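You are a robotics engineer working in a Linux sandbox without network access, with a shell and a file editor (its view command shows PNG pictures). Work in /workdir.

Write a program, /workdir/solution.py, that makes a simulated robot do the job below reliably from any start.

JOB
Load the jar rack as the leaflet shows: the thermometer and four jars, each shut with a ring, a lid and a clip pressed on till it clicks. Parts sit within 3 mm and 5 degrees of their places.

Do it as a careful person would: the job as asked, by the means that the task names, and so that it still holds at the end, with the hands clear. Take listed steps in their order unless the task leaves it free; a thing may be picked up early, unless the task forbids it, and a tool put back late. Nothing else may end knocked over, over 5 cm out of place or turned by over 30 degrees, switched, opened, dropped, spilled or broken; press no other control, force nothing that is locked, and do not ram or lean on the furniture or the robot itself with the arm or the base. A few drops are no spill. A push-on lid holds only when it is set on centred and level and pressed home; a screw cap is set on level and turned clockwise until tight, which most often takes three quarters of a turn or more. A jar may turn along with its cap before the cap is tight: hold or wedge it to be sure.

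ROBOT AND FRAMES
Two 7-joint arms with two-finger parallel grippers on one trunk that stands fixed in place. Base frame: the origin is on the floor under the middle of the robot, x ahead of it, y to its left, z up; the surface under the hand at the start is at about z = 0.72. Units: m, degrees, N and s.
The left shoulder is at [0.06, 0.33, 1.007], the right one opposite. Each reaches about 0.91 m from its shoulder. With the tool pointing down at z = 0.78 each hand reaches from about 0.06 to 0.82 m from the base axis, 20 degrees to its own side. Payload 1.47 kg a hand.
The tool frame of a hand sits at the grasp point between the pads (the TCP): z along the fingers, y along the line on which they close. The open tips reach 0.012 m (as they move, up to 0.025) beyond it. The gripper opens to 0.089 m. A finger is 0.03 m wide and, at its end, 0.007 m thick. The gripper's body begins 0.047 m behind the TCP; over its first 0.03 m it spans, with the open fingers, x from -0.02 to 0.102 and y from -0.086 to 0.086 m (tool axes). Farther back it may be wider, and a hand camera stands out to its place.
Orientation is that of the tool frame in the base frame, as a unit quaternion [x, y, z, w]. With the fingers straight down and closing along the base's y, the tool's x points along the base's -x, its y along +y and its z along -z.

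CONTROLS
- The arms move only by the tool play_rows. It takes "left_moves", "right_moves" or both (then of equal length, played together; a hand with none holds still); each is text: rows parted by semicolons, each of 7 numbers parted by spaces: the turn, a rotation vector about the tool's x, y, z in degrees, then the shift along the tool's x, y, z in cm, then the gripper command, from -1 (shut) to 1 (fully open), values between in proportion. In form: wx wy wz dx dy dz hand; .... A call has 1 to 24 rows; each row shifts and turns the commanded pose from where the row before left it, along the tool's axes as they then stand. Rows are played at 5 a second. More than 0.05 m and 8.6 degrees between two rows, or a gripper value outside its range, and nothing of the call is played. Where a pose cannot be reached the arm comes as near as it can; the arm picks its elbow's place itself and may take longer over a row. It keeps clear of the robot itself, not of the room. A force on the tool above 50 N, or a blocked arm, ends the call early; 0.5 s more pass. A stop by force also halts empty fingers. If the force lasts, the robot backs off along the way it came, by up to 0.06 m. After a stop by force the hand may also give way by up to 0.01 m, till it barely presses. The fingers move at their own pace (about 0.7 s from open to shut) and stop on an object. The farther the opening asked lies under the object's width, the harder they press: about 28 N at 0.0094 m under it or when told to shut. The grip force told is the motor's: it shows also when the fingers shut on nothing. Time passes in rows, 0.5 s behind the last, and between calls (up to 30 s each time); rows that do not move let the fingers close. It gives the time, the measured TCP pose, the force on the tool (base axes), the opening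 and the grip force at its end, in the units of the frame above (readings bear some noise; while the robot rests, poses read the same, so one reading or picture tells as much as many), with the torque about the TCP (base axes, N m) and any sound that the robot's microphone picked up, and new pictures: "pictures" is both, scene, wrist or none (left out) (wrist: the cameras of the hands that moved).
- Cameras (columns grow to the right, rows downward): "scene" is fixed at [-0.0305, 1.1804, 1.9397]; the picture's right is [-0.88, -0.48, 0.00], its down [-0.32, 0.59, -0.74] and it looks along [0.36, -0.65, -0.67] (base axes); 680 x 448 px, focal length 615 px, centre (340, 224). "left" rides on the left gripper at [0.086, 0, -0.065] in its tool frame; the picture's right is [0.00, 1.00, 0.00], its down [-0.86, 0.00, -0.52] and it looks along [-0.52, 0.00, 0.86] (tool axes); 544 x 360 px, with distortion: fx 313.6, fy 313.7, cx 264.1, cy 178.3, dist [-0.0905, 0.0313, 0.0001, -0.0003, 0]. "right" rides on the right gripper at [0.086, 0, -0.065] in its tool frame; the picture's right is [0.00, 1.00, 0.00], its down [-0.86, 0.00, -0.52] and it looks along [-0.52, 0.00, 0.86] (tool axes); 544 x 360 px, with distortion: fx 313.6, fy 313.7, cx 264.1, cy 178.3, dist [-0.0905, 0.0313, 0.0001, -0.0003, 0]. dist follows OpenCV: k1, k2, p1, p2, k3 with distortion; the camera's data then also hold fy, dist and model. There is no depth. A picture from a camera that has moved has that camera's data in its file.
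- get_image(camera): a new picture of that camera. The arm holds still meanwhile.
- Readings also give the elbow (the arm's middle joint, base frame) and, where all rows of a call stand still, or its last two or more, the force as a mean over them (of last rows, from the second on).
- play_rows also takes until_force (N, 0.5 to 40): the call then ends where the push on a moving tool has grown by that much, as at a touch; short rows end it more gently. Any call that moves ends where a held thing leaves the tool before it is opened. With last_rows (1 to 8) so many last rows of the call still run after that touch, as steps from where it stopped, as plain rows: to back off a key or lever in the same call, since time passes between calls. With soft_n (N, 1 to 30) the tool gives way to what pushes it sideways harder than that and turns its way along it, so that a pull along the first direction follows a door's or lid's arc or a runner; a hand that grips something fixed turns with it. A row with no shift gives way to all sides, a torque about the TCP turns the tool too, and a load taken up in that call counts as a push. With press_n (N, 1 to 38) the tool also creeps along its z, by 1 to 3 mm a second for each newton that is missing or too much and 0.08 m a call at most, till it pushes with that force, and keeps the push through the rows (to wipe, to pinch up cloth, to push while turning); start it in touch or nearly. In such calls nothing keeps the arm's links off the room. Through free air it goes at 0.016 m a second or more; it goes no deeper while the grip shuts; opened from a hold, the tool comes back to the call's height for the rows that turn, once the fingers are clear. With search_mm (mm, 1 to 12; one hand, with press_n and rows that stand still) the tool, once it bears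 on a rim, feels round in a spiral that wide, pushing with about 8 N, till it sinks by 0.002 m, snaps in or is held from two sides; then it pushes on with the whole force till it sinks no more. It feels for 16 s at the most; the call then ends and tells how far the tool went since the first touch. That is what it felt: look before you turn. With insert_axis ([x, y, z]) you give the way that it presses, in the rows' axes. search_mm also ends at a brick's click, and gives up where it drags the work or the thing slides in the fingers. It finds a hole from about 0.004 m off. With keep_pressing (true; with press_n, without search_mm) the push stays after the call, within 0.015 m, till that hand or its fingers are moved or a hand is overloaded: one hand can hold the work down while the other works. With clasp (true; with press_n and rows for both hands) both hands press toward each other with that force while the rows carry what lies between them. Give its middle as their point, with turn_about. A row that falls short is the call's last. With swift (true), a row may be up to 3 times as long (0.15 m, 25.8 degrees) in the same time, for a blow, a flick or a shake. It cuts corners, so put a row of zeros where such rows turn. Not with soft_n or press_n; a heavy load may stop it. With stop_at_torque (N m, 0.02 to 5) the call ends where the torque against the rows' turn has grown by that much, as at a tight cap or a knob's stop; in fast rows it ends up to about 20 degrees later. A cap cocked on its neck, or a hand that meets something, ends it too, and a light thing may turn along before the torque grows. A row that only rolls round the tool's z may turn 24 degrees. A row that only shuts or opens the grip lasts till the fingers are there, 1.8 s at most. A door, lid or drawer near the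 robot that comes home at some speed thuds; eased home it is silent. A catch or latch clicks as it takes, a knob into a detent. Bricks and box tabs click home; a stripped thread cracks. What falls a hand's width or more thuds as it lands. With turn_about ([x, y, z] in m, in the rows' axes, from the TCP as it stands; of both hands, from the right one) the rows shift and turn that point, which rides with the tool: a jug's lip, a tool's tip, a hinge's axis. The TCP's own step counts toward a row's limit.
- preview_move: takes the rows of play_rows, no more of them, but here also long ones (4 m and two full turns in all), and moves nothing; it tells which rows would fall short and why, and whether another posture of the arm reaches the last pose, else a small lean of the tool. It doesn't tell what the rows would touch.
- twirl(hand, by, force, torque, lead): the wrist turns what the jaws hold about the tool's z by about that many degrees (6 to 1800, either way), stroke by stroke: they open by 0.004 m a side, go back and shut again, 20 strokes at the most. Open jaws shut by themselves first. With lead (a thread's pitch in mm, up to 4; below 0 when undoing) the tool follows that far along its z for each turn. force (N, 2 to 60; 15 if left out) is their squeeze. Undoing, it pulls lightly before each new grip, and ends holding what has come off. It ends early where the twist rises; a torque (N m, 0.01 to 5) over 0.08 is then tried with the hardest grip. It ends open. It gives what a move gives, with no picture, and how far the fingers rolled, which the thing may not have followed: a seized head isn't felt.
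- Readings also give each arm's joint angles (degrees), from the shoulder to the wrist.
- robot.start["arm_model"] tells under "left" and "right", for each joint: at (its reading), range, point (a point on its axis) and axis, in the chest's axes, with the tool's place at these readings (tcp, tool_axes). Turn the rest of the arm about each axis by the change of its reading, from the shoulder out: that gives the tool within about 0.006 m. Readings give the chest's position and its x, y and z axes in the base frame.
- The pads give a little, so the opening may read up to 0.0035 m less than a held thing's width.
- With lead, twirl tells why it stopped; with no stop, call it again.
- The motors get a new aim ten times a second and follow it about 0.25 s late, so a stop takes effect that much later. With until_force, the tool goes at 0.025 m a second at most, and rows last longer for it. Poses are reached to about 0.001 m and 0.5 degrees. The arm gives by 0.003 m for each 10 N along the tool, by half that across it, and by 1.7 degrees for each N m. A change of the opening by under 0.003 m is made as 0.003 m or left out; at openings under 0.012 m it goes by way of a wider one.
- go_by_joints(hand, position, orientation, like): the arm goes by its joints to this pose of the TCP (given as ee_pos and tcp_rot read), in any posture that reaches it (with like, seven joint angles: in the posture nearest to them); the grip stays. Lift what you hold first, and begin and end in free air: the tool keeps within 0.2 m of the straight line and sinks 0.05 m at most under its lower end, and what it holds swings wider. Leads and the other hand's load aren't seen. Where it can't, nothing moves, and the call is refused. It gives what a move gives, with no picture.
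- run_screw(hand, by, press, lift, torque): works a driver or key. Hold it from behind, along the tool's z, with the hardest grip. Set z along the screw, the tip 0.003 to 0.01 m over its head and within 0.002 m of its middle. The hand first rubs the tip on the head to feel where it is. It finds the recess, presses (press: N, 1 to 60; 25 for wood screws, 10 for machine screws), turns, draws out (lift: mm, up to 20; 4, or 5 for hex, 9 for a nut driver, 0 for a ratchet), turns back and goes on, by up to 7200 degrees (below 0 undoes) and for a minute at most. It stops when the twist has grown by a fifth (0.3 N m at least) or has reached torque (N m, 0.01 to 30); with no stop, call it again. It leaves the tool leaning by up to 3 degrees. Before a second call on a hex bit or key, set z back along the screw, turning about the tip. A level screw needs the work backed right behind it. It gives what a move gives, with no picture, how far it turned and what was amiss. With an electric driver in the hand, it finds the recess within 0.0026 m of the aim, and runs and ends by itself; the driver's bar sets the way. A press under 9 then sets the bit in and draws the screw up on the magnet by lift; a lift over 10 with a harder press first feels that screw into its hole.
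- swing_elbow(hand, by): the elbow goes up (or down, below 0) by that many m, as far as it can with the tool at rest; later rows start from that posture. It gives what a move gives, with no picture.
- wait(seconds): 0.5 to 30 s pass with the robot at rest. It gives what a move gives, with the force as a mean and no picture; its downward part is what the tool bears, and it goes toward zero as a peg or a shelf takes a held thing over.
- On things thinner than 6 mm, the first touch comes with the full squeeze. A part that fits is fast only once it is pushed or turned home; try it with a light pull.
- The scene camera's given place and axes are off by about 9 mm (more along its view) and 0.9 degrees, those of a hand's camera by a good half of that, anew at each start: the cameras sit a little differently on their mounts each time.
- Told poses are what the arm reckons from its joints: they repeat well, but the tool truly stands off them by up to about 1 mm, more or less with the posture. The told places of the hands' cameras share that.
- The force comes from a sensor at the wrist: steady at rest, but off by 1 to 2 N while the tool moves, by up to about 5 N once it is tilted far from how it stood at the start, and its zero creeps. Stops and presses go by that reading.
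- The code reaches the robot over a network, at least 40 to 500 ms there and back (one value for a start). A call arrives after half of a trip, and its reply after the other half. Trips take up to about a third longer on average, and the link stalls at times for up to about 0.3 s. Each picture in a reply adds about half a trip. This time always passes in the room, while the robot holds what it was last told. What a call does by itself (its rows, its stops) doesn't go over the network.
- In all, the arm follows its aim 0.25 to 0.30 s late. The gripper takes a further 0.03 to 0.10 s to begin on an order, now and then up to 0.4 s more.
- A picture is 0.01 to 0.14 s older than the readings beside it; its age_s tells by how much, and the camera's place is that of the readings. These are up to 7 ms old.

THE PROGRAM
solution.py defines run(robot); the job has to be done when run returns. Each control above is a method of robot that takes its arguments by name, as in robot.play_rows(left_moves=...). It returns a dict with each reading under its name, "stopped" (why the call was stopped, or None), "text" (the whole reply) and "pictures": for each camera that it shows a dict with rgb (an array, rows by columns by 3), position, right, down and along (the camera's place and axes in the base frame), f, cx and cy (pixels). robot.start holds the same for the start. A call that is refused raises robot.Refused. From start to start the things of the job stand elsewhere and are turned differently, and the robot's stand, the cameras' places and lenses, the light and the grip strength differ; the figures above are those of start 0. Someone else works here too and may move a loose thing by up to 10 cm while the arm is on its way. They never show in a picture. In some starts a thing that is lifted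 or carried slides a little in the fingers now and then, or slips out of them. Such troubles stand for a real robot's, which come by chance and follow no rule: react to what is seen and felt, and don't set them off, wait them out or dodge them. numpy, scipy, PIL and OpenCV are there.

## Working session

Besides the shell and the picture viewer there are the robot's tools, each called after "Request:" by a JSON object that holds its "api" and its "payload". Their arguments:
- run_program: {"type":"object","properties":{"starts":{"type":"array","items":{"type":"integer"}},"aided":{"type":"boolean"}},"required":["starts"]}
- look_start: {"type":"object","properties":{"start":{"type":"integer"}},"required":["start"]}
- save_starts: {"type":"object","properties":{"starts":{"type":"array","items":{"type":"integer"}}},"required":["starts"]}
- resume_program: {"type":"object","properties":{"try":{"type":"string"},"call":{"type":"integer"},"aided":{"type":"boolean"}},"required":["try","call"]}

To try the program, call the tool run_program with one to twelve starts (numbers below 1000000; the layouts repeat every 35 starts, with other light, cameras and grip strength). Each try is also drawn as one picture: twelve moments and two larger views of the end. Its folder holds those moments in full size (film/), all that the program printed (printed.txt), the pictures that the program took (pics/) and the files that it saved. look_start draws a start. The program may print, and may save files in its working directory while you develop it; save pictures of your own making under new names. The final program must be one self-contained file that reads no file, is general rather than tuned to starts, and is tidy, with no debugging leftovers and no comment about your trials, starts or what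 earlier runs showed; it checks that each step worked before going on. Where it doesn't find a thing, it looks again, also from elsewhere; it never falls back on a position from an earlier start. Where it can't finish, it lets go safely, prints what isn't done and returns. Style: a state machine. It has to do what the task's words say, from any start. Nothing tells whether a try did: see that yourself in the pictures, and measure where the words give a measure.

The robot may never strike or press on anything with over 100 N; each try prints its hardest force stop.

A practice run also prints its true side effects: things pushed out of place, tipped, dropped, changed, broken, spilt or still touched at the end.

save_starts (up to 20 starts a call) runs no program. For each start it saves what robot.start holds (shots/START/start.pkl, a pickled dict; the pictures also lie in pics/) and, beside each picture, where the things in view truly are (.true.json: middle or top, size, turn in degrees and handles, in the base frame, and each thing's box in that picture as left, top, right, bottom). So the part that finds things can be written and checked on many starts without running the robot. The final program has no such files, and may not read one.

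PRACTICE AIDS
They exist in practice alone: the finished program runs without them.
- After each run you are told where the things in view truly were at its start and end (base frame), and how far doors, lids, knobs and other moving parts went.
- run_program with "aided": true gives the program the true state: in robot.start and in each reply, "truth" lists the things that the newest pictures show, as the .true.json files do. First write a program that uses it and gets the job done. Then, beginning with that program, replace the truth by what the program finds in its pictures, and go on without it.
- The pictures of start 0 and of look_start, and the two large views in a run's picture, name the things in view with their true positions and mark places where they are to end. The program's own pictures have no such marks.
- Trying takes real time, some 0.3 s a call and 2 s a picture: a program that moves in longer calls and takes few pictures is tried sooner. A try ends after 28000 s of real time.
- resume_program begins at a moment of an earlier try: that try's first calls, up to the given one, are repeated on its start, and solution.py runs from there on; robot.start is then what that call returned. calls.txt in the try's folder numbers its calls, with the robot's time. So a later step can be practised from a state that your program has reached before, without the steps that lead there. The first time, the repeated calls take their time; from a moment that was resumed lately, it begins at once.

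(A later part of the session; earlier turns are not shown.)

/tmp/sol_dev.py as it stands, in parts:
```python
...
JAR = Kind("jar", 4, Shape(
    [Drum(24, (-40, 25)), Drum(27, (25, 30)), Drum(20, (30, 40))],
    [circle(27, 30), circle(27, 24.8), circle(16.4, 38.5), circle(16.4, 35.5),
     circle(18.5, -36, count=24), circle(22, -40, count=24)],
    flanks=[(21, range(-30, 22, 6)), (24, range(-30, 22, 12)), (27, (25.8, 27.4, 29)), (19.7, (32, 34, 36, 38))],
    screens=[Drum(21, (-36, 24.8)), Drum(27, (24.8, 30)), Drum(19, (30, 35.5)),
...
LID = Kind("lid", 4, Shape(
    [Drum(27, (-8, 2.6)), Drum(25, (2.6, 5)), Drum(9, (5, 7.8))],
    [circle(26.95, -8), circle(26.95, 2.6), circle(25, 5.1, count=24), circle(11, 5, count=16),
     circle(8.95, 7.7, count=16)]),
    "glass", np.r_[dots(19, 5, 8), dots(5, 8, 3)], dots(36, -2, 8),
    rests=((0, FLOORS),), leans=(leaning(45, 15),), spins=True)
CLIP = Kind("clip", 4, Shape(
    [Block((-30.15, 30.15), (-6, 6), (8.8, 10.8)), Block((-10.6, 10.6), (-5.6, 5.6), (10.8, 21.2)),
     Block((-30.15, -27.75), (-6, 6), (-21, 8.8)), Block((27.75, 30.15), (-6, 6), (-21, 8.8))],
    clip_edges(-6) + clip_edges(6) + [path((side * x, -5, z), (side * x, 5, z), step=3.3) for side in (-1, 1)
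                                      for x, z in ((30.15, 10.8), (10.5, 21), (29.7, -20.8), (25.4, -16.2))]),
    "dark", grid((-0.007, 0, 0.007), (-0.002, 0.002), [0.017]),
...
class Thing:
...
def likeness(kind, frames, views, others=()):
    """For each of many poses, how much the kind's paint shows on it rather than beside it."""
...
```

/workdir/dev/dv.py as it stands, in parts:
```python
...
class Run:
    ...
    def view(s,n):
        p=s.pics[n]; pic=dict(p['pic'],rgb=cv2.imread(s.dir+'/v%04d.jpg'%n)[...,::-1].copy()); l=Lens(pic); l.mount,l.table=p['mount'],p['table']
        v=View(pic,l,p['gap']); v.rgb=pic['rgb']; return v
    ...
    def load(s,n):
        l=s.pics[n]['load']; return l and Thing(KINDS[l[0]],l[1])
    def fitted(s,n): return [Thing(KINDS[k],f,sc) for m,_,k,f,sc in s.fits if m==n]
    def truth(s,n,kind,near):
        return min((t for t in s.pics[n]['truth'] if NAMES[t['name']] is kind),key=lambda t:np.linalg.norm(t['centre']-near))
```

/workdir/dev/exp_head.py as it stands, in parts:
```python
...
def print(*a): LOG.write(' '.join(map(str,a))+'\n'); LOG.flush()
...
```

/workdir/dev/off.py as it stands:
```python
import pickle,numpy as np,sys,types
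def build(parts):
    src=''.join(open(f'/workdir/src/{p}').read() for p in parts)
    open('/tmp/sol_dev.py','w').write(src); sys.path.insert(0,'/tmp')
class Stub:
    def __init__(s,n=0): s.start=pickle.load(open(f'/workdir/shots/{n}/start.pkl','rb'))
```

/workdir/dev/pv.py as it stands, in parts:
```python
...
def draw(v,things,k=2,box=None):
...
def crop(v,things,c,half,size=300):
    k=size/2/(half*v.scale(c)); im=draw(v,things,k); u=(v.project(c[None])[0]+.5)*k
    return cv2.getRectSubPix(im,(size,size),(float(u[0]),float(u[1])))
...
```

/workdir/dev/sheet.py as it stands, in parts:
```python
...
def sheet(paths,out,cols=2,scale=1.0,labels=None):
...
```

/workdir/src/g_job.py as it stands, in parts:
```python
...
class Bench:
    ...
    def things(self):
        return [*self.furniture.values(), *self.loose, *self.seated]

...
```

```bash
cd /workdir && cat dev/pv.py | head -50; dev/r <<'E'
r=Run('025_start46')
ims=[]
for n in (41,102,104,106,110,137,139,141):
    v=r.view(n); t=r.truth(n,JAR,np.array([.87,.46,.745]))
    ims.append(crop(v,r.fitted(n)[-1:],np.array(t['centre']),0.07,300))
sheet(ims,'out/a.png',4)
E
```

```text
# perception test helpers
import sys,os,time; sys.path.insert(0,'/workdir/dev')
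os.environ['OPENBLAS_NUM_THREADS']='1'
from off import *; build(['a_base.py','b_arm.py','c_view.py','d_kinds.py','e_find.py']+[p for p in ('f_plan.py',) if os.path.exists('/workdir/src/'+p)]); from sol_dev import *
from data import load; from sheet import sheet
np.set_printoptions(precision=1,suppress=True,linewidth=170); cv2.setNumThreads(1)
ALL=(35,36,42,47,55,60,59,65,43,46,52,53,57,66,39)
NAMES={'jar rack':RACK,'cherry jar':JAR,'rubber sealing ring':RING,'glass jar lid':LID,'preserving thermometer':THERMOMETER,'spring clip':CLIP}
def views(s):
    d=load(s); L={v['side']:Lens(v['pic']) for v in d['views']}; V=[]
    for v in d['views']:
        w=View(v['pic'],L[v['side']],v['gap']); w.rgb=v['pic']['rgb']; w.tag=v['tag']; w.side=v['side']; V.append(w)
    return V,L,d['truth']
def draw(v,things,k=2,box=None):
    im=cv2.resize((255*(v.rgb[...,::-1]/255.)**.8).astype(np.uint8),None,fx=k,fy=k,interpolation=cv2.INTER_CUBIC)
    for t in things:
        P,T,sh=t.kind.shape.outline(t.frame,v.eye)
        for p in (v.project(P[sh])+.5)*k-.5:
            if np.abs(p).max()<5000: cv2.circle(im,tuple((p*16).round().astype(int)),14,(0,255,0),-1,cv2.LINE_AA,4)
        p=(v.project(t.place[None])[0]*k)
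        if np.abs(p).max()<5000: cv2.putText(im,'%.2f'%t.score,tuple(p.astype(int)),0,.45,(255,0,255),1)
    return im
def crop(v,things,c,half,size=300):
    k=size/2/(half*v.scale(c)); im=draw(v,things,k); u=(v.project(c[None])[0]+.5)*k
    return cv2.getRectSubPix(im,(size,size),(float(u[0]),float(u[1])))
def rmout():
    if os.path.exists('/workdir/out/a.png'): os.remove('/workdir/out/a.png')
def calibrated(s):
    V,L,T=views(s); c,fr=pickle.load(open(f'/tmp/cal_{s}.pkl','rb'))
    for k,l in L.items(): l.mount,l.table=c[k]
    return V,[Thing(k,f) for k,f in zip(FURNITURE,fr)],T
def report(found,T,kind):
    tr=[t for t in T if NAMES[t['name']] is kind]; out=[]; used=set()
    for f in found:
        d=[np.linalg.norm(f.place-t['centre']) for t in tr]; i=int(np.argmin(d))
        if d[i]<.025: used.add(i); out.append('%.2f/%.1f/%d'%(f.score,d[i]*1000,round(tilt_of(f.frame)/DEG-tr[i]['tilt'])))
        else: out.append('%.2f@%d,%d,%d,t%d'%(f.score,*(f.place*1000),tilt_of(f.frame)/DEG))
    return ' '.join(out+['MISS%s t%d'%(tr[i]['centre'],tr[i]['tilt']) for i in range(len(tr)) if i not in used])
```

View /workdir/out/a.png

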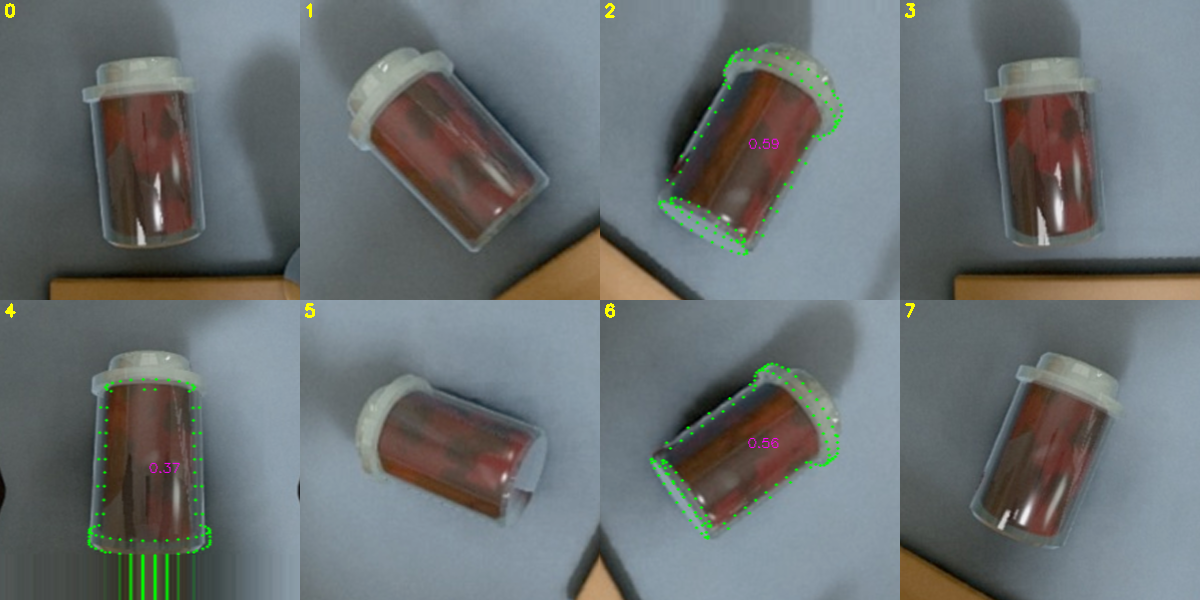

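```bash
cd /workdir && dev/lg 025_start46 466 2000 'rack' | cut -c1-200 | head -16; grep -m2 'out of reach' runs/025_start46/log.txt | cut -c1-300; echo; dev/lg 025_start60 0 2000 'look|rack|INSPECT' | grep -E 'TROUBLE|MOVE jar|refit jar|reach|MOVE lid' | cut -c1-180; grep -m2 'out of reach' runs/025_start60/log.txt | cut -c1-300
```

```text
RECOVER #466
 #467 [857.1 445.2 897.] F [0.9 -1. -1.2] gap 47.6/38.50 22.60N left hand out of reach, approached as far as the arm can: row 24 (row 24: the arm is stret
 TROUBLE a move was out of reach
RECOVER #468
 #469 [860.5 452.8 872.7] F [0.8 -1.2 -1.6] gap 47.6/38.50 23.10N left hand out of reach, approached as far as the arm can: row 4 (row 4: the arm is stretch
 TROUBLE a move was out of reach
RECOVER #470
 #471 [861.7 453.3 872.1] F [0.8 -1.3 -2.4] gap 47.6/38.50 23.30N left hand out of reach, approached as far as the arm can: row 3 (row 3: the arm is stretch
 #472 [845.1 428.8 874.4] F [0.7 -1. -1.7] gap 47.6/38.50 22.80N
 TROUBLE a move was out of reach
RECOVER #472
 #473 [863.2 455.9 872.] F [0.6 -1.3 -1.9] gap 47.6/38.50 23.20N left hand out of reach, approached as far as the arm can: row 2 (row 2: the arm is stretch
 #474 [844.9 429. 875.5] F [0.9 -0.9 -1.8] gap 47.6/38.50 22.70N
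 TROUBLE a move was out of reach
RECOVER #474
 #475 [861.5 454.2 872.2] F [0.9 -0.9 -1.7] gap 47.6/38.50 22.90N left hand out of reach, approached as far as the arm can: row 2 (row 2: the arm is stretch
  #467 play_rows  [857.1 445.2 897. ] F [ 0.9 -1.  -1.2] gap 47.6/38.50 22.60N  left hand out of reach, approached as far as the arm can: row 24 (row 24: the arm is stret
  TROUBLE a move was out of reach

 refit jar 0.60 (813.4 459.6 745.8) t87.3 ERR [0.4 -0.4 -0.2] t87 y88.0
 MOVE jar 0.71 (623.4 541.3 769.0) t0.0 ERR [0.4 -0.7 -0.] t0 y-169.0 left hold 0 0>0 seat 3 [579.9 192.8 769.] t0 held [-0. 0. 45.5] cost 2.0
 MOVE jar 0.79 (667.4 411.5 769.0) t0.0 ERR [0.4 -0.5 -0.] t0 y-15.0 left hold 0 0>0 seat 1 [595.8 108.8 769.] t0 held [-0. 0. 45.5] cost 2.0
 MOVE jar 0.73 (739.2 539.4 769.0) t0.0 ERR [0.2 -0.6 -0.] t0 y-126.0 left hold 0 10>10 seat 0 [680. 124.1 769.] t0 held [-4.8 0. 45.] cost 2.0
 MOVE jar 0.60 (813.4 459.6 745.8) t87.3 ERR [0.4 -0.4 -0.2] t87 y88.0 left hold 1 23>23 seat None [410. -163.5 745.8] t87 held [1.9 0. 17.6] cost 7.6
 TROUBLE the jar did not go home
 refit jar 0.59 (810.1 458.5 745.9) t87.3 ERR [0.1 -0.5 -0.1] t87 y90.0
 MOVE jar 0.59 (810.1 458.5 745.9) t87.3 ERR [0.1 -0.5 -0.1] t87 y90.0 left hold 1 23>23 seat None [452. 106.5 745.8] t87 held [1.9 0. 17.6] cost 7.7
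 MOVE jar 0.55 (452.5 107.0 745.8) t87.3 ERR [0.5 0. -0.2] t87 y-5.0 left hold 1 -37>50 seat 2 [664.3 208.5 769.] t0 held [5.5 0. 21.6] cost 4.9
 TROUBLE the jar did not go home
 refit jar 0.57 (452.5 106.7 745.8) t87.3 ERR [0.5 -0.3 -0.2] t87 y-5.0
 MOVE jar 0.57 (452.5 106.7 745.8) t87.3 ERR [0.5 -0.3 -0.2] t87 y-5.0 left hold 1 37>-50 seat None [428. 364.5 760.] t0 held [-1.5 0. 15.6] cost 5.1
 TROUBLE the jar did not go home
 refit jar 0.50 (453.6 113.4 745.8) t87.3 ERR [0.6 -0.6 -0.2] t87 y-3.0
 MOVE jar 0.50 (453.6 113.4 745.8) t87.3 ERR [0.6 -0.6 -0.2] t87 y-3.0 left hold 1 47>-40 seat None [440. 256.5 760.] t0 held [-5.3 0. 10.4] cost 5.1
 MOVE jar 0.61 (441.4 255.9 760.0) t0.0 ERR [1.4 -0.1 0.] t0 y-147.0 left hold 0 0>0 seat 2 [665. 208.5 769.] t0 held [-0. 0. 45.5] cost 2.0
 MOVE lid 0.51 (530.2 -19.9 737.0) t0.0 ERR [0.2 0.1 0.] t0 y145.0 left hold 0 0>0 seat 1 [595.4 109.1 809.7] t0 held [-0. 0. 17.3] cost 2.1
 MOVE lid 0.48 (577.4 -106.8 737.0) t0.0 ERR [0.4 0.2 0.] t0 y-90.0 left hold 0 0>0 seat 3 [580.4 193. 809.7] t0 held [-0. 0. 17.3] cost 2.1
 MOVE lid 0.49 (667.4 -21.7 737.0) t0.0 ERR [0.4 0.3 0.] t0 y-90.0 left hold 0 8>8 seat 0 [680.5 123.6 809.7] t0 held [-11.6 0. 17.3] cost 2.4
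 MOVE lid 0.47 (667.6 -106.8 737.0) t0.0 ERR [0.6 0.2 0.] t0 y-90.0 left hold 0 16>16 seat 2 [666.5 206.7 809.7] t0 held [-11.3 0. 17.4] cost 2.5
 #509 [527.2 -417.1 1043.5] F [-0.2 0.4 -0.3] gap 88.8/88.90 0.00N right hand out of reach, approached as far as the arm can: row 2 (row 2: joint 5, 6 at its
 TROUBLE a move was out of reach
 #511 [527.2 -381.9 1054.7] F [-0.2 0.2 -0.3] gap 88.8/88.90 0.10N right hand out of reach, approached as far as the arm can: row 2 (row 2: joint 5, 6 at its
 TROUBLE the lid is not to be seen on its seat
 TROUBLE the clip slipped out of the fingers
 TROUBLE the clip no longer stands on its lid
  #509 play_rows  [ 527.2 -417.1 1043.5] F [-0.2  0.4 -0.3] gap 88.8/88.90 0.00N  right hand out of reach, approached as far as the arm can: row 2 (row 2: joint 5, 6 at its
  TROUBLE a move was out of reach
```

```bash
cd /workdir && dev/lg 025_start59 0 2000 'look|rack|F \[' | grep -nE 'TROUBLE|MOVE|SURVEY|COMB' | cut -c1-170
```

```text
1:SURVEY #0
23: MOVE jar 0.64 (671.5 -417.8 769.0) t0.0 ERR [0.5 0.2 0.] t0 y90.0 right hold 0 20>20 seat 2 [736.2 -17.5 769.] t0 held [-9.4 0. 43.8] cost 2.1
36: MOVE jar 0.64 (661.3 -314.5 769.0) t0.0 ERR [0.3 0.5 0.] t0 y18.0 right hold 0 10>10 seat 0 [743.7 -104.1 769.] t0 held [-4.8 0. 45.] cost 2.0
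49: MOVE jar 0.69 (578.5 -446.3 769.0) t0.0 ERR [0.5 0.7 0.] t0 y159.0 right hold 0 0>0 seat 3 [651.1 -24.4 769.] t0 held [-0. 0. 45.5] cost 2.0
62: MOVE jar 0.80 (545.6 -353.3 769.0) t0.0 ERR [0.6 0.7 0.] t0 y-46.0 right hold 0 0>0 seat 1 [658. -109.8 769.] t0 held [-0. 0. 45.5] cost 2.0
78: MOVE ring 0.67 (756.9 -427.8 740.5) t0.0 ERR [0.9 0.2 0.5] t0 y90.0 right hold 0 21>21 seat 2 [737.2 -17.3 800.5] t0 held [-12. 0. 20.] cost 2.4
86: TROUBLE the ring slipped out of the fingers
94: MOVE ring 0.70 (756.5 -238.6 740.5) t0.0 ERR [0.5 0.4 0.5] t0 y90.0 right hold 0 21>21 seat 2 [737.2 -17.3 800.5] t0 held [-12. 0. 20.] cost 2.4
108: MOVE ring 0.70 (756.3 -428.3 740.5) t0.0 ERR [1.3 -0.3 0.5] t0 y90.0 right hold 0 14>14 seat 0 [742.6 -105.4 800.5] t0 held [-12. 0. 20.] cost 2.3
122: MOVE ring 0.72 (756.5 -301.7 740.5) t0.0 ERR [0.5 0.3 0.5] t0 y90.0 right hold 0 7>7 seat 3 [650.7 -25.7 800.5] t0 held [0. 0. 20.] cost 2.1
136: MOVE ring 0.69 (756.5 -364.8 740.5) t0.0 ERR [0.5 0.2 0.5] t0 y90.0 right hold 0 7>7 seat 1 [658.2 -109.6 800.5] t0 held [0. 0. 20.] cost 2.1
153: MOVE lid 0.46 (584.6 114.4 737.0) t0.0 ERR [0.6 0.4 -0.] t0 y55.0 right hold 0 16>16 seat 2 [736.2 -17.6 809.7] t0 held [-11.3 0. 17.4] cost 2.6
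168: MOVE lid 0.44 (723.1 207.1 737.0) t0.0 ERR [0.1 0.1 -0.] t0 y90.0 left hold 0 32>32 seat 0 [741.7 -105.6 809.7] t0 held [-10.6 0. 19.7] cost 3.2
183: MOVE lid 0.47 (723.5 122.4 737.0) t0.0 ERR [0.5 0.4 -0.] t0 y90.0 left hold 0 16>16 seat 1 [656.8 -108.8 809.7] t0 held [-11.3 0. 17.4] cost 2.5
198: MOVE lid 0.48 (542.7 201.3 735.4) t17.2 ERR [0.7 0.3 -0.6] t17 y7.0 left hold 0 10>-8 seat 3 [651. -23.9 809.7] t0 held [11.6 0. 17.3] cost 2.4
202: TROUBLE the lid slipped out of the fingers
214:COMB #295
227:SURVEY #319
240:COMB #336
264:SURVEY #423
279:COMB #442
305:SURVEY #531
314:COMB #545
344:SURVEY #639
359:COMB #658
391:SURVEY #756
406:COMB #775
438:SURVEY #868
453:COMB #887
485:SURVEY #981
```

```bash
cd /workdir && dev/lg 025_start59 262 345 'rack' | cut -c1-150 | head -70
```

```text
 #262 look left [54 46 -25 71 23 52 -14]
 lid 0.49 (627.3 -109.5 878.7) t0.2 ERR [0.3 -0.5 -0.3] t1 y60.0
 lid 0.50 (627.4 -109.4 878.8) t1.7 ERR [0.4 -0.4 -0.2] t1 y60.0
 load [-10.7 -0. 17.6] change [0.6 -0. 0.2] [0.4 -0.2 0.1]
 jar 0.68 (657.3 -109.2 769.0) t0.0 ERR [0.3 -0.2 0.] t0 y75.0
 ring 0.73 (657.5 -109.8 800.5) t0.0 ERR [0.5 0.2 0.5] t0 y163.0
PUT #262
 #263 [662. -111.5 898.6] F [-0.2 0.8 -0.7] gap 53.2/44.50 27.50N
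 #264 [661.8 -112.2 830.3] F [0. 0.6 0.] gap 53.2/44.50 28.00N !touch
 left 0.9 touch
VERIFY #267
 #269 look left [49 52 -23 59 24 57 -15]
 lid 0.54 (657.8 -108.8 809.7) t0.0 ERR [-0.2 0.2 -0.3] t0 y60.0
 lid 0.53 (657.7 -108.7 809.3) t1.4 ERR [-0.3 0.3 -0.7] t0 y60.0
 MOVE lid 0.48 (542.7 201.3 735.4) t17.2 ERR [0.7 0.3 -0.6] t17 y7.0 left hold 0 10>-8 seat 3 [651. -23.9 809.7] t0 held [11.6 0. 17.3] cost 2.4
GRASP #269
 #271 look left [61 16 -44 133 14 28 -9]
 lid 0.50 (542.3 201.4 735.4) t17.2 ERR [0.3 0.4 -0.6] t17 y7.0
 #274 [528.3 203.4 751.9] F [-0.3 0.9 -0.2] gap 73.7/74.00 0.10N
 left 0.1
 #275 [528.1 203.5 751.9] F [-0.8 0.8 -0.1] gap 53.9/44.50 23.70N
 #276 [528.2 202.2 822.] F [-0.3 0.9 -0.3] gap 44.4/44.50 0.00N !the held thing left the tool; !the held thing left the tool; the commanded pose is no
 TROUBLE the lid slipped out of the fingers
RECOVER #276
INSPECT #279
 #281 look left [56 20 -43 109 17 56 -25]
 #283 look left [51 17 -55 121 40 53 14]
 find_parts lid 0.29 (494.1 261.0 733.4) t0.4 ERR [0.1 11. -4.6] t147 y104.0
INSPECT #283
 #285 look left [67 14 -60 131 17 42 25]
 #287 look left [68 -4 -56 147 -19 23 -39]
 find_parts lid 0.27 (494.0 260.8 733.0) t0.2 ERR [-0. 10.8 -5.] t147 y104.0
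 refit lid 0.27 (494.0 260.8 733.1) t0.2 ERR [0. 10.8 -4.9] t147 y104.0
INSPECT #287
 #289 look left [61 29 -55 105 27 59 -4]
 #291 look left [68 -3 -47 137 -3 32 -74]
 find_parts lid 0.26 (493.9 261.0 733.2) t0.4 ERR [-0.1 11. -4.8] t147 y104.0
INSPECT #291
 #293 look left [66 10 -55 133 14 42 -90]
 #295 look left [68 11 -66 136 36 39 -19]
 find_parts lid 0.26 (493.9 260.9 733.2) t0.1 ERR [-0.1 10.9 -4.8] t147 y104.0
 refit lid 0.26 (493.8 261.0 733.2) t0.2 ERR [-0.2 11. -4.8] t147 y104.0
COMB #295
INSPECT #295
 #297 look left [32 45 -40 78 31 54 -79]
 #299 look left [7 52 -37 65 59 69 -28]
INSPECT #299
 #301 look left [33 30 -52 102 42 63 -28]
 #303 look left [56 8 -51 128 6 34 -66]
 find_parts lid 0.28 (494.1 261.0 733.1) t0.7 ERR [0.1 11. -4.9] t147 y104.0
INSPECT #303
 #305 look left [63 12 -54 131 15 42 -32]
 #307 look left [47 5 -37 135 5 42 -144]
 find_parts lid 0.24 (493.4 259.8 733.0) t8.0 ERR [-0.6 9.8 -5.] t147 y104.0
 refit lid 0.24 (493.4 259.9 733.0) t7.9 ERR [-0.6 9.9 -5.] t147 y104.0
INSPECT #307
 #309 look left [55 20 -34 107 14 58 -135]
 #311 look left [42 44 -41 74 40 80 -55]
 find_parts lid 0.25 (494.0 260.9 733.5) t0.0 ERR [-0. 10.9 -4.5] t147 y104.0
INSPECT #311
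 #313 look left [49 24 -47 115 26 64 -95]
 #315 look left [60 -3 -46 146 -21 30 -119]
 find_parts lid 0.26 (494.0 260.8 733.5) t0.2 ERR [-0. 10.8 -4.5] t147 y104.0
 refit lid 0.26 (493.9 260.8 733.4) t0.2 ERR [-0.1 10.8 -4.6] t147 y104.0
INSPECT #315
 #317 look left [48 34 -37 100 53 35 -121]
 #319 look left [18 53 -34 70 75 70 -56]
SURVEY #319
 #321 look left [10 -43 -4 152 -11 26 13]
 #323 look left [13 9 -11 93 3 53 2]
```

```bash
cd /workdir && dev/lg 025_start60 85 260 'look|rack|INSPECT|find_parts' | cut -c1-140 | head -100
```

```text
 #87 [623.1 541.6 815.4] F [-0.1 0.2 0.6] gap 74.0/74.00 0.00N
 left -0.1
 #88 [623.1 541.7 815.7] F [0.1 0.5 1.] gap 54.0/44.50 23.40N
CARRY #89
 jar 0.58 (580.0 193.1 836.5) t0.5 ERR [1. 0.1 -0.5] t0 y70.0
 jar 0.58 (580.5 193.8 836.2) t1.6 ERR [1.5 0.8 -0.8] t0 y70.0
 load [-0.3 0. 45.8] change [-0.3 0. 0.3] [-0.1 -0.2 0.]
PUT #91
 #92 [580.4 194.2 883.8] F [0.2 0.2 -1.5] gap 54.0/44.50 23.10N
 #93 [580.2 193.8 815.8] F [-0.2 0.7 -1.6] gap 54.0/44.50 22.70N !touch
 left -0.3 touch
VERIFY #96
 jar 0.73 (580.6 193.1 769.0) t0.0 ERR [0.6 -0.9 -0.] t0 y71.0
 jar 0.73 (580.6 193.0 768.7) t0.4 ERR [0.6 -1. -0.3] t0 y71.0
 MOVE jar 0.79 (667.4 411.5 769.0) t0.0 ERR [0.4 -0.5 -0.] t0 y-15.0 left hold 0 0>0 seat 1 [595.8 108.8 769.] t0 held [-0. 0. 45.5] cost 2.
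GRASP #98
 jar 0.70 (667.5 411.4 769.0) t0.0 ERR [0.5 -0.6 -0.] t0 y-15.0
 #103 [667.2 411.9 815.1] F [0. 0.3 0.6] gap 74.0/74.00 0.20N
 left -0.3
 #104 [667.3 411.8 815.5] F [0. 0.3 0.9] gap 54.0/44.50 23.20N
CARRY #105
 jar 0.60 (595.6 107.8 837.6) t0.6 ERR [0.6 -0.2 -0.4] t1 y-109.0
 jar 0.60 (595.5 107.7 837.7) t0.7 ERR [0.5 -0.3 -0.3] t1 y-109.0
 load [-0.1 0.1 45.6] change [-0.1 0.1 0.1] [-0.3 0. 0.]
PUT #107
 #108 [594.7 108.9 884.1] F [0.2 0.4 -1.4] gap 54.0/44.50 22.80N
 #109 [594.5 109.3 815.5] F [0. 0.2 -1.3] gap 54.0/44.50 22.70N !touch
 left 0.1 touch
VERIFY #112
 jar 0.74 (595.3 108.8 769.0) t0.0 ERR [0.3 -0.2 -0.] t0 y-109.0
 jar 0.74 (595.3 108.6 768.9) t0.4 ERR [0.3 -0.4 -0.1] t0 y-109.0
 MOVE jar 0.73 (739.2 539.4 769.0) t0.0 ERR [0.2 -0.6 -0.] t0 y-126.0 left hold 0 10>10 seat 0 [680. 124.1 769.] t0 held [-4.8 0. 45.] cost 
GRASP #114
 jar 0.72 (739.2 539.6 769.0) t0.0 ERR [0.2 -0.4 -0.] t0 y-126.0
 #119 [735.9 538.4 814.7] F [0. 0.1 0.8] gap 74.0/74.00 0.10N
 left 0.2
 #120 [735.9 538.5 814.8] F [-0.2 0.4 0.9] gap 53.7/44.50 23.40N
CARRY #121
 jar 0.67 (681.5 123.6 838.5) t0.8 ERR [1.5 -1.4 0.5] t0 y-169.0
 jar 0.67 (681.4 123.4 838.5) t0.9 ERR [1.4 -1.6 0.5] t0 y-169.0
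 load [-4.4 0. 44.7] change [0.4 0. -0.3] [-0. 0. -0.]
PUT #123
 #124 [675.6 124.8 884.3] F [0.2 0.1 -1.4] gap 53.7/44.50 23.00N
 #125 [676.6 125. 814.8] F [-0.1 0.2 -0.8] gap 53.7/44.50 23.40N !touch
 left -0.2 touch
VERIFY #128
 jar 0.74 (680.4 123.3 769.0) t0.0 ERR [0.4 -0.7 0.] t0 y-169.0
 jar 0.75 (680.7 123.3 768.9) t0.5 ERR [0.7 -0.7 -0.1] t0 y-169.0
 MOVE jar 0.60 (813.4 459.6 745.8) t87.3 ERR [0.4 -0.4 -0.2] t87 y88.0 left hold 1 23>23 seat None [410. -163.5 745.8] t87 held [1.9 0. 17.6
GRASP #130
 jar 0.57 (813.5 459.8 745.8) t87.3 ERR [0.5 -0.2 -0.2] t87 y88.0
 #135 [804.1 459. 761.6] F [0.5 0.1 0.8] gap 68.0/68.00 0.00N
 left -0.2
 #136 [804.3 458.4 762.8] F [1. 0. 0.7] gap 47.5/38.50 23.30N
CARRY #137
 jar 0.20 (414.5 -159.7 814.5) t88.0 ERR [4.5 2.3 1.5] t88 y115.0
 jar 0.31 (413.1 -161.1 814.9) t94.1 ERR [3.1 0.9 1.9] t88 y115.0
 load [5.2 -0. 18.1] change [3.3 -0. 0.5] [-0.3 -6.8 0.8]
 #141 [397.9 -170.2 828.2] F [0.4 0.2 -1.5] gap 47.5/38.50 23.60N
 jar 0.26 (409.9 -163.1 813.9) t87.1 ERR [2.9 0.9 1.9] t81 y103.0
 jar 0.26 (409.9 -163.1 814.1) t87.0 ERR [2.9 0.9 2.1] t81 y103.0
 load [5.2 0.1 18.2] change [-0. 0.1 0.1] [0.1 0. -0.1]
PUT #142
 #143 [398.4 -170.6 828.5] F [0.5 0.3 -1.4] gap 47.5/38.50 23.60N
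 #144 [398.4 -170.2 765.6] F [0.3 0.1 -1.3] gap 47.5/38.50 23.30N !touch
 left 5.4 touch
CARRY #145
 #146 [398.4 -170.5 829.4] F [0.3 -0.2 -1.4] gap 47.5/38.50 23.40N
 jar 0.26 (410.8 -163.9 815.2) t87.9 ERR [3.8 1.1 2.2] t82 y105.0
 jar 0.28 (409.7 -164.4 817.4) t91.0 ERR [2.7 0.6 4.4] t82 y105.0
 load [5.1 0.1 18.3] change [-0.1 -0. 0.1] [-0. -0.2 0.]
PUT #147
 #148 [397.4 -170. 829.5] F [0.1 0. -1.5] gap 47.5/38.50 23.40N
 #149 [397.6 -170. 765.5] F [0.1 0.2 -1.3] gap 47.5/38.50 23.70N !touch
 left 5.7 touch
 TROUBLE the jar did not go home
RECOVER #150
 #154 [799.1 459.2 827.7] F [0. 0.3 -1.2] gap 47.5/38.50 23.90N
 #155 [798.9 459.3 764.7] F [0.2 0.5 -1.3] gap 47.5/38.50 23.40N !touch
 left 5.3 touch
 refit jar 0.59 (810.1 458.5 745.9) t87.3 ERR [0.1 -0.5 -0.1] t87 y90.0
 MOVE jar 0.59 (810.1 458.5 745.9) t87.3 ERR [0.1 -0.5 -0.1] t87 y90.0 left hold 1 23>23 seat None [452. 106.5 745.8] t87 held [1.9 0. 17.6]
GRASP #166
 jar 0.52 (810.6 458.6 745.9) t87.3 ERR [0.6 -0.4 -0.1] t87 y90.0
 #171 [801.5 457.9 762.] F [0.5 0.2 0.7] gap 68.0/68.00 0.10N
 left -0.3
 #172 [801.4 457.9 762.] F [0.1 -0.1 0.6] gap 46.7/38.50 27.50N
CARRY #173
 jar 0.56 (451.5 106.2 814.6) t86.5 ERR [0.5 -0.8 -1.4] t86 y-5.0
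 jar 0.55 (451.4 106.1 814.5) t86.4 ERR [0.4 -0.9 -1.5] t86 y-5.0
 load [1. -0.1 18.] change [-0.9 -0.1 0.4] [0. 0.3 -0.]
PUT #175
 #176 [452.2 115.8 832.1] F [0.1 0.1 -1.6] gap 46.7/38.50 27.70N
 #177 [451.6 115.3 761.9] F [0. 0.3 -1.6] gap 46.7/38.50 27.20N !touch
 left -1.3 touch
VERIFY #180
 jar 0.55 (452.5 107.0 745.8) t87.3 ERR [0.5 0. -0.2] t87 y-5.0
 jar 0.59 (452.6 107.0 744.4) t86.8 ERR [0.6 0. -1.6] t87 y-5.0
 MOVE jar 0.55 (452.5 107.0 745.8) t87.3 ERR [0.5 0. -0.2] t87 y-5.0 left hold 1 -37>50 seat 2 [664.3 208.5 769.] t0 held [5.5 0. 21.6] cost
GRASP #182
```

```bash
cd /workdir && dev/lg 025_start60 182 290 'rack|INSPECT|find_parts' | grep -vE '^ #.*(F \[)' | cut -c1-140 | head -75; dev/r <<'E'
r=Run('025_start60')
ns=[n for n in r.pics if 137<n<260 and r.load(n)]
print(ns)
ims=[]
for n in [ns[0],ns[1],ns[4],ns[5],ns[6],ns[8]]:
    v=r.view(n); ims.append(cv2.resize(draw(v,[t for t in r.fitted(n) if t.kind is JAR][-1:],1.0),None,fx=.8,fy=.8))
r=Run('025_start59')
for n in (285,287,293):
    v=r.view(n); im=crop(v,[],np.array([.494,.25,.738]),0.07,288); ims.append(cv2.copyMakeBorder(im,0,0,0,435-288,0))
sheet(ims,'out/a.png',3)
E
```

```text
 #182 look left [-47 14 70 140 18 28 -85]
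 jar 0.55 (452.5 107.0 745.8) t87.3 ERR [0.5 0. -0.2] t87 y-5.0
 jar 0.59 (452.6 107.0 744.4) t86.8 ERR [0.6 0. -1.6] t87 y-5.0
 MOVE jar 0.55 (452.5 107.0 745.8) t87.3 ERR [0.5 0. -0.2] t87 y-5.0 left hold 1 -37>50 seat 2 [664.3 208.5 769.] t0 held [5.5 0. 21.6] cost
GRASP #182
 #184 look left [15 37 39 98 -43 89 -21]
 jar 0.58 (451.7 106.6 745.8) t87.3 ERR [-0.3 -0.4 -0.2] t87 y-5.0
 left -0.4
CARRY #189
 #191 look left [-42 23 36 123 61 40 -125]
 jar 0.67 (604.6 266.7 839.6) t0.5 ERR [-0.4 -0.3 0.6] t1 y-31.0
 jar 0.66 (604.1 267.0 839.8) t0.8 ERR [-0.9 -0. 0.8] t1 y-31.0
 load [6.2 0.3 21.3] change [0.6 0.3 -0.3] [-0.1 -0.3 -0.1]
PUT #191
 left 16.7 touch
CARRY #194
 #196 look left [-42 24 35 123 62 40 -125]
 jar 0.67 (605.7 268.3 838.4) t0.2 ERR [-0.3 -0.7 0.4] t1 y-31.0
 jar 0.66 (605.5 268.6 838.6) t0.7 ERR [-0.5 -0.4 0.6] t1 y-31.0
 load [6.1 0.3 21.3] change [-0.1 0. -0.] [-0. -0.3 -0.]
PUT #196
 left 17.8 touch
 TROUBLE the jar did not go home
RECOVER #199
 #201 look left [20 29 28 105 -37 82 -26]
 left -0.1 touch
 #208 look left [7 10 24 118 -6 51 4]
 #210 look left [-2 -2 15 137 26 40 35]
 #212 look left [7 8 22 129 -6 43 63]
 #214 look left [9 1 27 140 -20 30 -15]
 refit jar 0.57 (452.5 106.7 745.8) t87.3 ERR [0.5 -0.3 -0.2] t87 y-5.0
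 MOVE jar 0.57 (452.5 106.7 745.8) t87.3 ERR [0.5 -0.3 -0.2] t87 y-5.0 left hold 1 37>-50 seat None [428. 364.5 760.] t0 held [-1.5 0. 15.6]
GRASP #214
 #216 look left [33 28 11 106 -32 78 150]
 jar 0.59 (452.2 106.6 745.8) t87.3 ERR [0.2 -0.4 -0.2] t87 y-5.0
 left 0.5
CARRY #221
 #224 look left [-6 28 20 109 -31 92 -16]
 jar 0.40 (427.7 365.2 836.0) t0.4 ERR [0.7 -0.8 5.] t0 y169.0
 jar 0.48 (426.4 366.0 836.3) t6.4 ERR [-0.6 0. 5.3] t0 y169.0
 load [-8.6 0.2 13.] change [-7.1 0.2 -2.6] [-0.5 -6.4 0.6]
 #226 look left [-8 24 21 114 -30 85 -17]
 jar 0.48 (428.2 363.8 828.9) t0.4 ERR [-0.8 -0.2 4.9] t6 y169.0
 jar 0.49 (428.3 363.8 829.0) t1.0 ERR [-0.7 -0.2 5.] t6 y169.0
 load [-8.5 -0. 12.7] change [0.1 -0.2 -0.3] [0.1 -0. -0.1]
PUT #226
 left 7.5 touch
CARRY #229
 #231 look left [-8 23 20 114 -29 84 -17]
 jar 0.48 (428.7 364.4 828.8) t0.2 ERR [-0.3 0.4 4.8] t6 y169.0
 jar 0.49 (432.6 360.5 831.2) t4.9 ERR [3.6 -3.5 7.2] t6 y169.0
 load [-8.5 -0. 12.6] change [-0.1 -0. -0.] [0. -0.1 -0.]
PUT #231
 left 7.3 touch
 TROUBLE the jar did not go home
RECOVER #234
 #237 look left [36 31 10 102 -34 84 152]
 left 1.8 touch
 #244 look left [17 -2 7 132 -1 51 115]
 #246 look left [31 27 15 96 -29 78 76]
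 #248 look left [19 16 15 116 -17 58 68]
 #250 look left [11 2 10 138 16 37 98]
 refit jar 0.50 (453.6 113.4 745.8) t87.3 ERR [0.6 -0.6 -0.2] t87 y-3.0
 MOVE jar 0.50 (453.6 113.4 745.8) t87.3 ERR [0.6 -0.6 -0.2] t87 y-3.0 left hold 1 47>-40 seat None [440. 256.5 760.] t0 held [-5.3 0. 10.4]
GRASP #250
 #252 look left [38 38 12 94 -35 91 154]
 jar 0.51 (453.3 113.6 745.8) t87.3 ERR [0.3 -0.4 -0.2] t87 y-3.0
 left -0.6
CARRY #257
 #259 look left [-12 31 23 103 -4 88 13]
 jar 0.43 (438.9 257.4 827.8) t0.5 ERR [0.9 -0.6 -0.2] t1 y-146.0
 jar 0.47 (438.8 257.4 833.0) t9.4 ERR [0.8 -0.6 5.] t1 y-146.0
 load [-5.3 0. 10.4] change [-0. 0. 0.] [-0.1 -0.2 0.]
PUT #259
 left 1.0 touch
[140, 142, 147, 153, 175, 191, 196, 201, 224, 226, 231, 237, 259]
```

View /workdir/out/a.png

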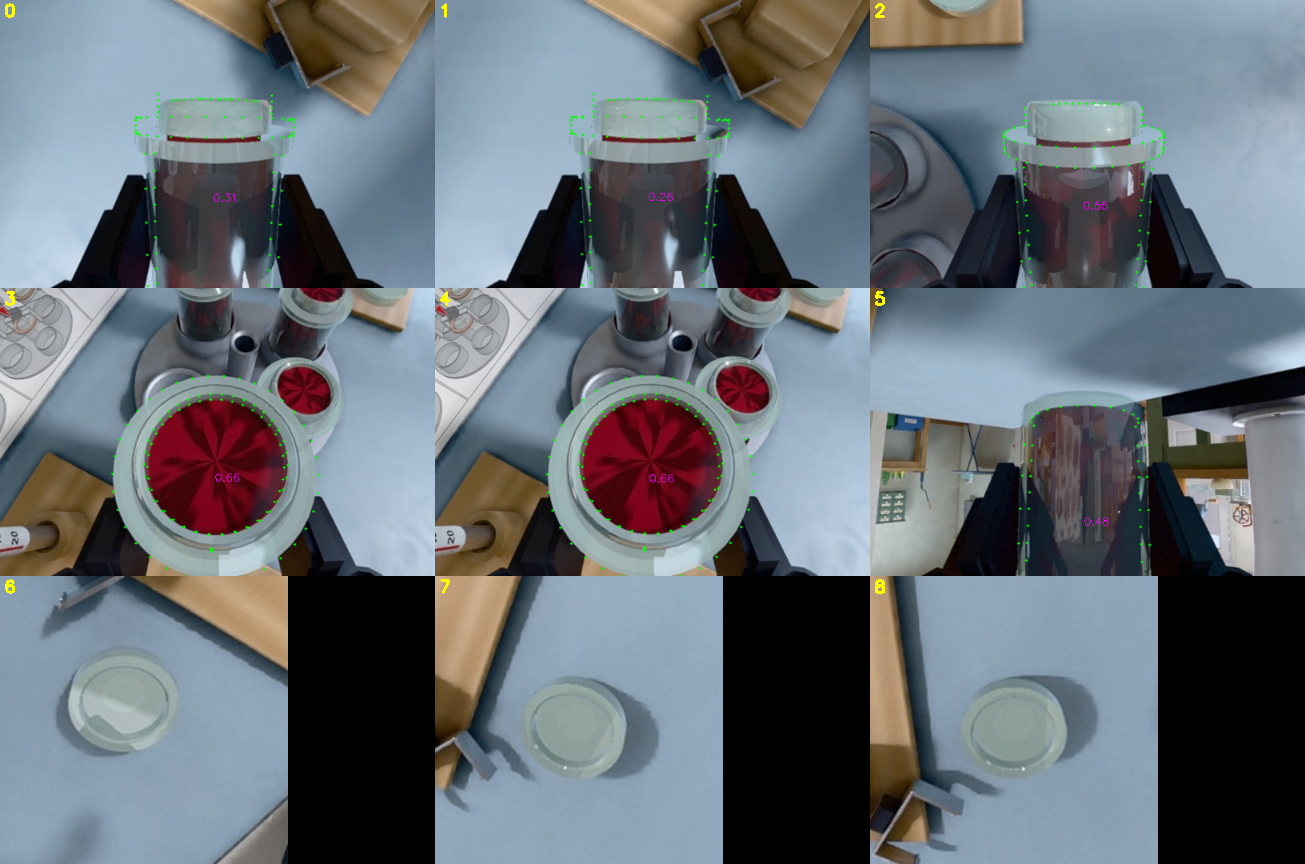

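```bash
cd /workdir && dev/lg 025_start60 191 198 | grep -E 'rack|F \[' | cut -c1-140; echo; dev/lg 025_start60 503 514 | cut -c1-150; for s in 36 43 47 60; do echo == $s; dev/lg 025_start$s 0 2000 'rack' | grep -B7 -E 'TROUBLE the (lid is not|jar does not lie|clip does not|clip no longer|clip is not)' | grep -v 'look' | cut -c1-130; done
```

```text
 rack 0.47 (630.0 158.9 720.0) t0.0 y99.9 ERR [1. -0.1 -31.] t0 y-80.0
 #193 [655.6 228.1 794.6] F [-1.5 0.8 -1.1] gap 47.3/38.50 22.30N !touch
 rack 0.49 (630.1 158.7 720.0) t0.0 y100.0 ERR [1.1 -0.3 -31.] t0 y-80.0
 #198 [656.4 227.7 795.7] F [-1. 0.7 -1.1] gap 47.3/38.50 22.30N !touch

VERIFY #504
 #506 swing_elbow 0.14109099211855347 [575.1 105.3 878.7] F [0.4 -0.4 -1.8] gap 88.8/0.00 0.00N
 #507 look right [60 66 -48 39 -150 -57 26]
 clip 0.57 (595.8 110.8 809.3) t0.0 y99.9 ERR [0.8 0.8 -2.7] t0 y101.0
 clip 0.67 (594.9 110.5 809.6) t2.4 y100.6 ERR [-0.1 0.5 -2.4] t0 y101.0
PRESS_HOME #507
 #509 [527.2 -417.1 1043.5] F [-0.2 0.4 -0.3] gap 88.8/88.90 0.00N right hand out of reach, approached as far as the arm can: row 2 (row 2: joint 5, 6
 TROUBLE a move was out of reach
RECOVER #510
 MOVE clip 0.67 (594.9 110.5 809.3) t0.0 y99.9 ERR [-0.1 0.5 -2.7] t0 y101.0 left hold 0 0>0 seat 3 [580.3 193.5 809.3] t0 held [-0. 0. 35.9] cost 2.0
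GRASP #510
 #511 [527.2 -381.9 1054.7] F [-0.2 0.2 -0.3] gap 88.8/88.90 0.10N right hand out of reach, approached as far as the arm can: row 2 (row 2: joint 5, 6
 #513 go_by_joints [585.1 -379.9 1074.4] F [-0.1 0.1 -0.4] gap 88.8/0.00 0.10N
== 36
 #99 [394.4 -150.4 832.6] F [-0.4 0. -2.] gap 47.6/38.50 22.30N
 #100 [394.5 -149.6 762.9] F [-0.6 0. -1.8] gap 47.6/38.50 22.10N !touch
 left -0.8 touch
VERIFY #103
 jar 0.47 (403.8 -133.4 745.8) t87.3 ERR [-0.2 -0.4 -0.2] t87 y-14.0
 jar 0.55 (403.9 -134.1 742.4) t87.7 ERR [-0.1 -1.1 -3.6] t87 y-14.0
 TROUBLE the jar does not lie as it should
--
 #344 [531.7 30.7 813.] F [-2.2 -2.4 2.] gap 60.1/50.80 25.10N !the force on the tool change
 left 3.9 touch
 (press skipped)
VERIFY #347
 clip 0.35 (553.9 27.4 809.3) t0.0 y81.0
 clip 0.42 (556.9 26.9 805.6) t10.7 y82.1
 TROUBLE the clip does not lie as it should
== 43
 find_parts clip 0.31 (774.9 312.2 731.6) t74.3 y-89.3
 refit clip 0.33 (775.1 314.4 732.2) t75.0 y-88.7
 MOVE clip 0.43 (480.5 -288.9 730.9) t91.1 y-40.9 ERR [0.5 1.1 -0.1] t90 y-41.0 left hold 2 20>10 seat None [458. -25.5 726.] t90 
GRASP #324
 clip 0.16 (481.0 -289.4 730.9) t91.1 y-41.3 ERR [1. 0.6 -0.1] t90 y-41.0
 TROUBLE the clip is not where it was
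== 47
 #349 [518.2 -422.5 748.5] F [0.6 0.1 -0.3] gap 60.5/50.80 23.30N
CARRY #350
 clip 0.51 (569.9 38.5 877.3) t0.7 y-82.9
 clip 0.52 (569.8 38.5 877.3) t1.8 y-82.3
 load [-10.7 0. 19.2] change [-0.1 0. -0.] [0.2 0.3 -0.1]
 lid 0.10 (569.3 39.0 809.7) t0.0 ERR [0.3 0. -0.3] t0 y70.0
 TROUBLE the lid is not to be seen on its seat
== 60
CARRY #544
 #546 [571.8 105.7 879.4] F [1.3 -1. -3.2] gap 59.9/50.80 23.00N
 clip 0.61 (592.8 110.7 872.3) t0.5 y-80.3 ERR [-1.2 1.7 -1.7] t0 y100.0
 clip 0.61 (592.7 110.6 872.3) t1.1 y-78.9 ERR [-1.3 1.6 -1.7] t0 y100.0
 load [-5.4 0.1 21.9] change [5.2 0.1 2.7] [0.5 -0.5 0.4]
 lid 0.09 (593.9 111.1 809.7) t0.0 ERR [-1.1 1.1 -0.3] t0 y65.0
 TROUBLE the lid is not to be seen on its seat
--
 clip 0.55 (677.3 125.2 809.3) t0.0 y-80.7
 clip 0.61 (679.2 125.7 808.2) t1.0 y-81.7
PRESS_HOME #678
 clip 0.47 (679.5 123.6 809.3) t0.0 y-80.0
 clip 0.56 (678.2 124.5 806.2) t2.3 y-80.1
 TROUBLE the clip no longer stands on its lid
```

```bash
cd /workdir && dev/r <<'E'
ims=[]
for name,lo,hi in (('025_start47',350,354),('025_start60',544,548),('025_start43',324,328),('025_start36',347,350)):
    r=Run(name); n=[n for n in r.pics if lo<=n<=hi][0]; v=r.view(n); f=r.fitted(n); print(n,[(t.kind.name,round(t.score,2)) for t in f])
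    ims.append(draw(v,f[-1:],1.2))
    if f[-1].kind is LID: print(likeness(LID,f[-1].frame[None],[v],r.things(n)+[Thing(CLIP,v.tool@r.load(n).frame)]))
sheet(ims,'out/a.png',2)
E
```

```text
353 [('clip', np.float64(0.51)), ('clip', np.float64(0.52)), ('rack', np.float64(0.09)), ('lid', np.float64(0.1))]
[0.]
547 [('clip', np.float64(0.61)), ('clip', np.float64(0.61)), ('rack', np.float64(0.14)), ('lid', np.float64(0.09))]
[0.]
324 [('clip', np.float64(0.31)), ('clip', np.float64(0.33))]
349 [('clip', np.float64(0.35)), ('clip', np.float64(0.42))]
```

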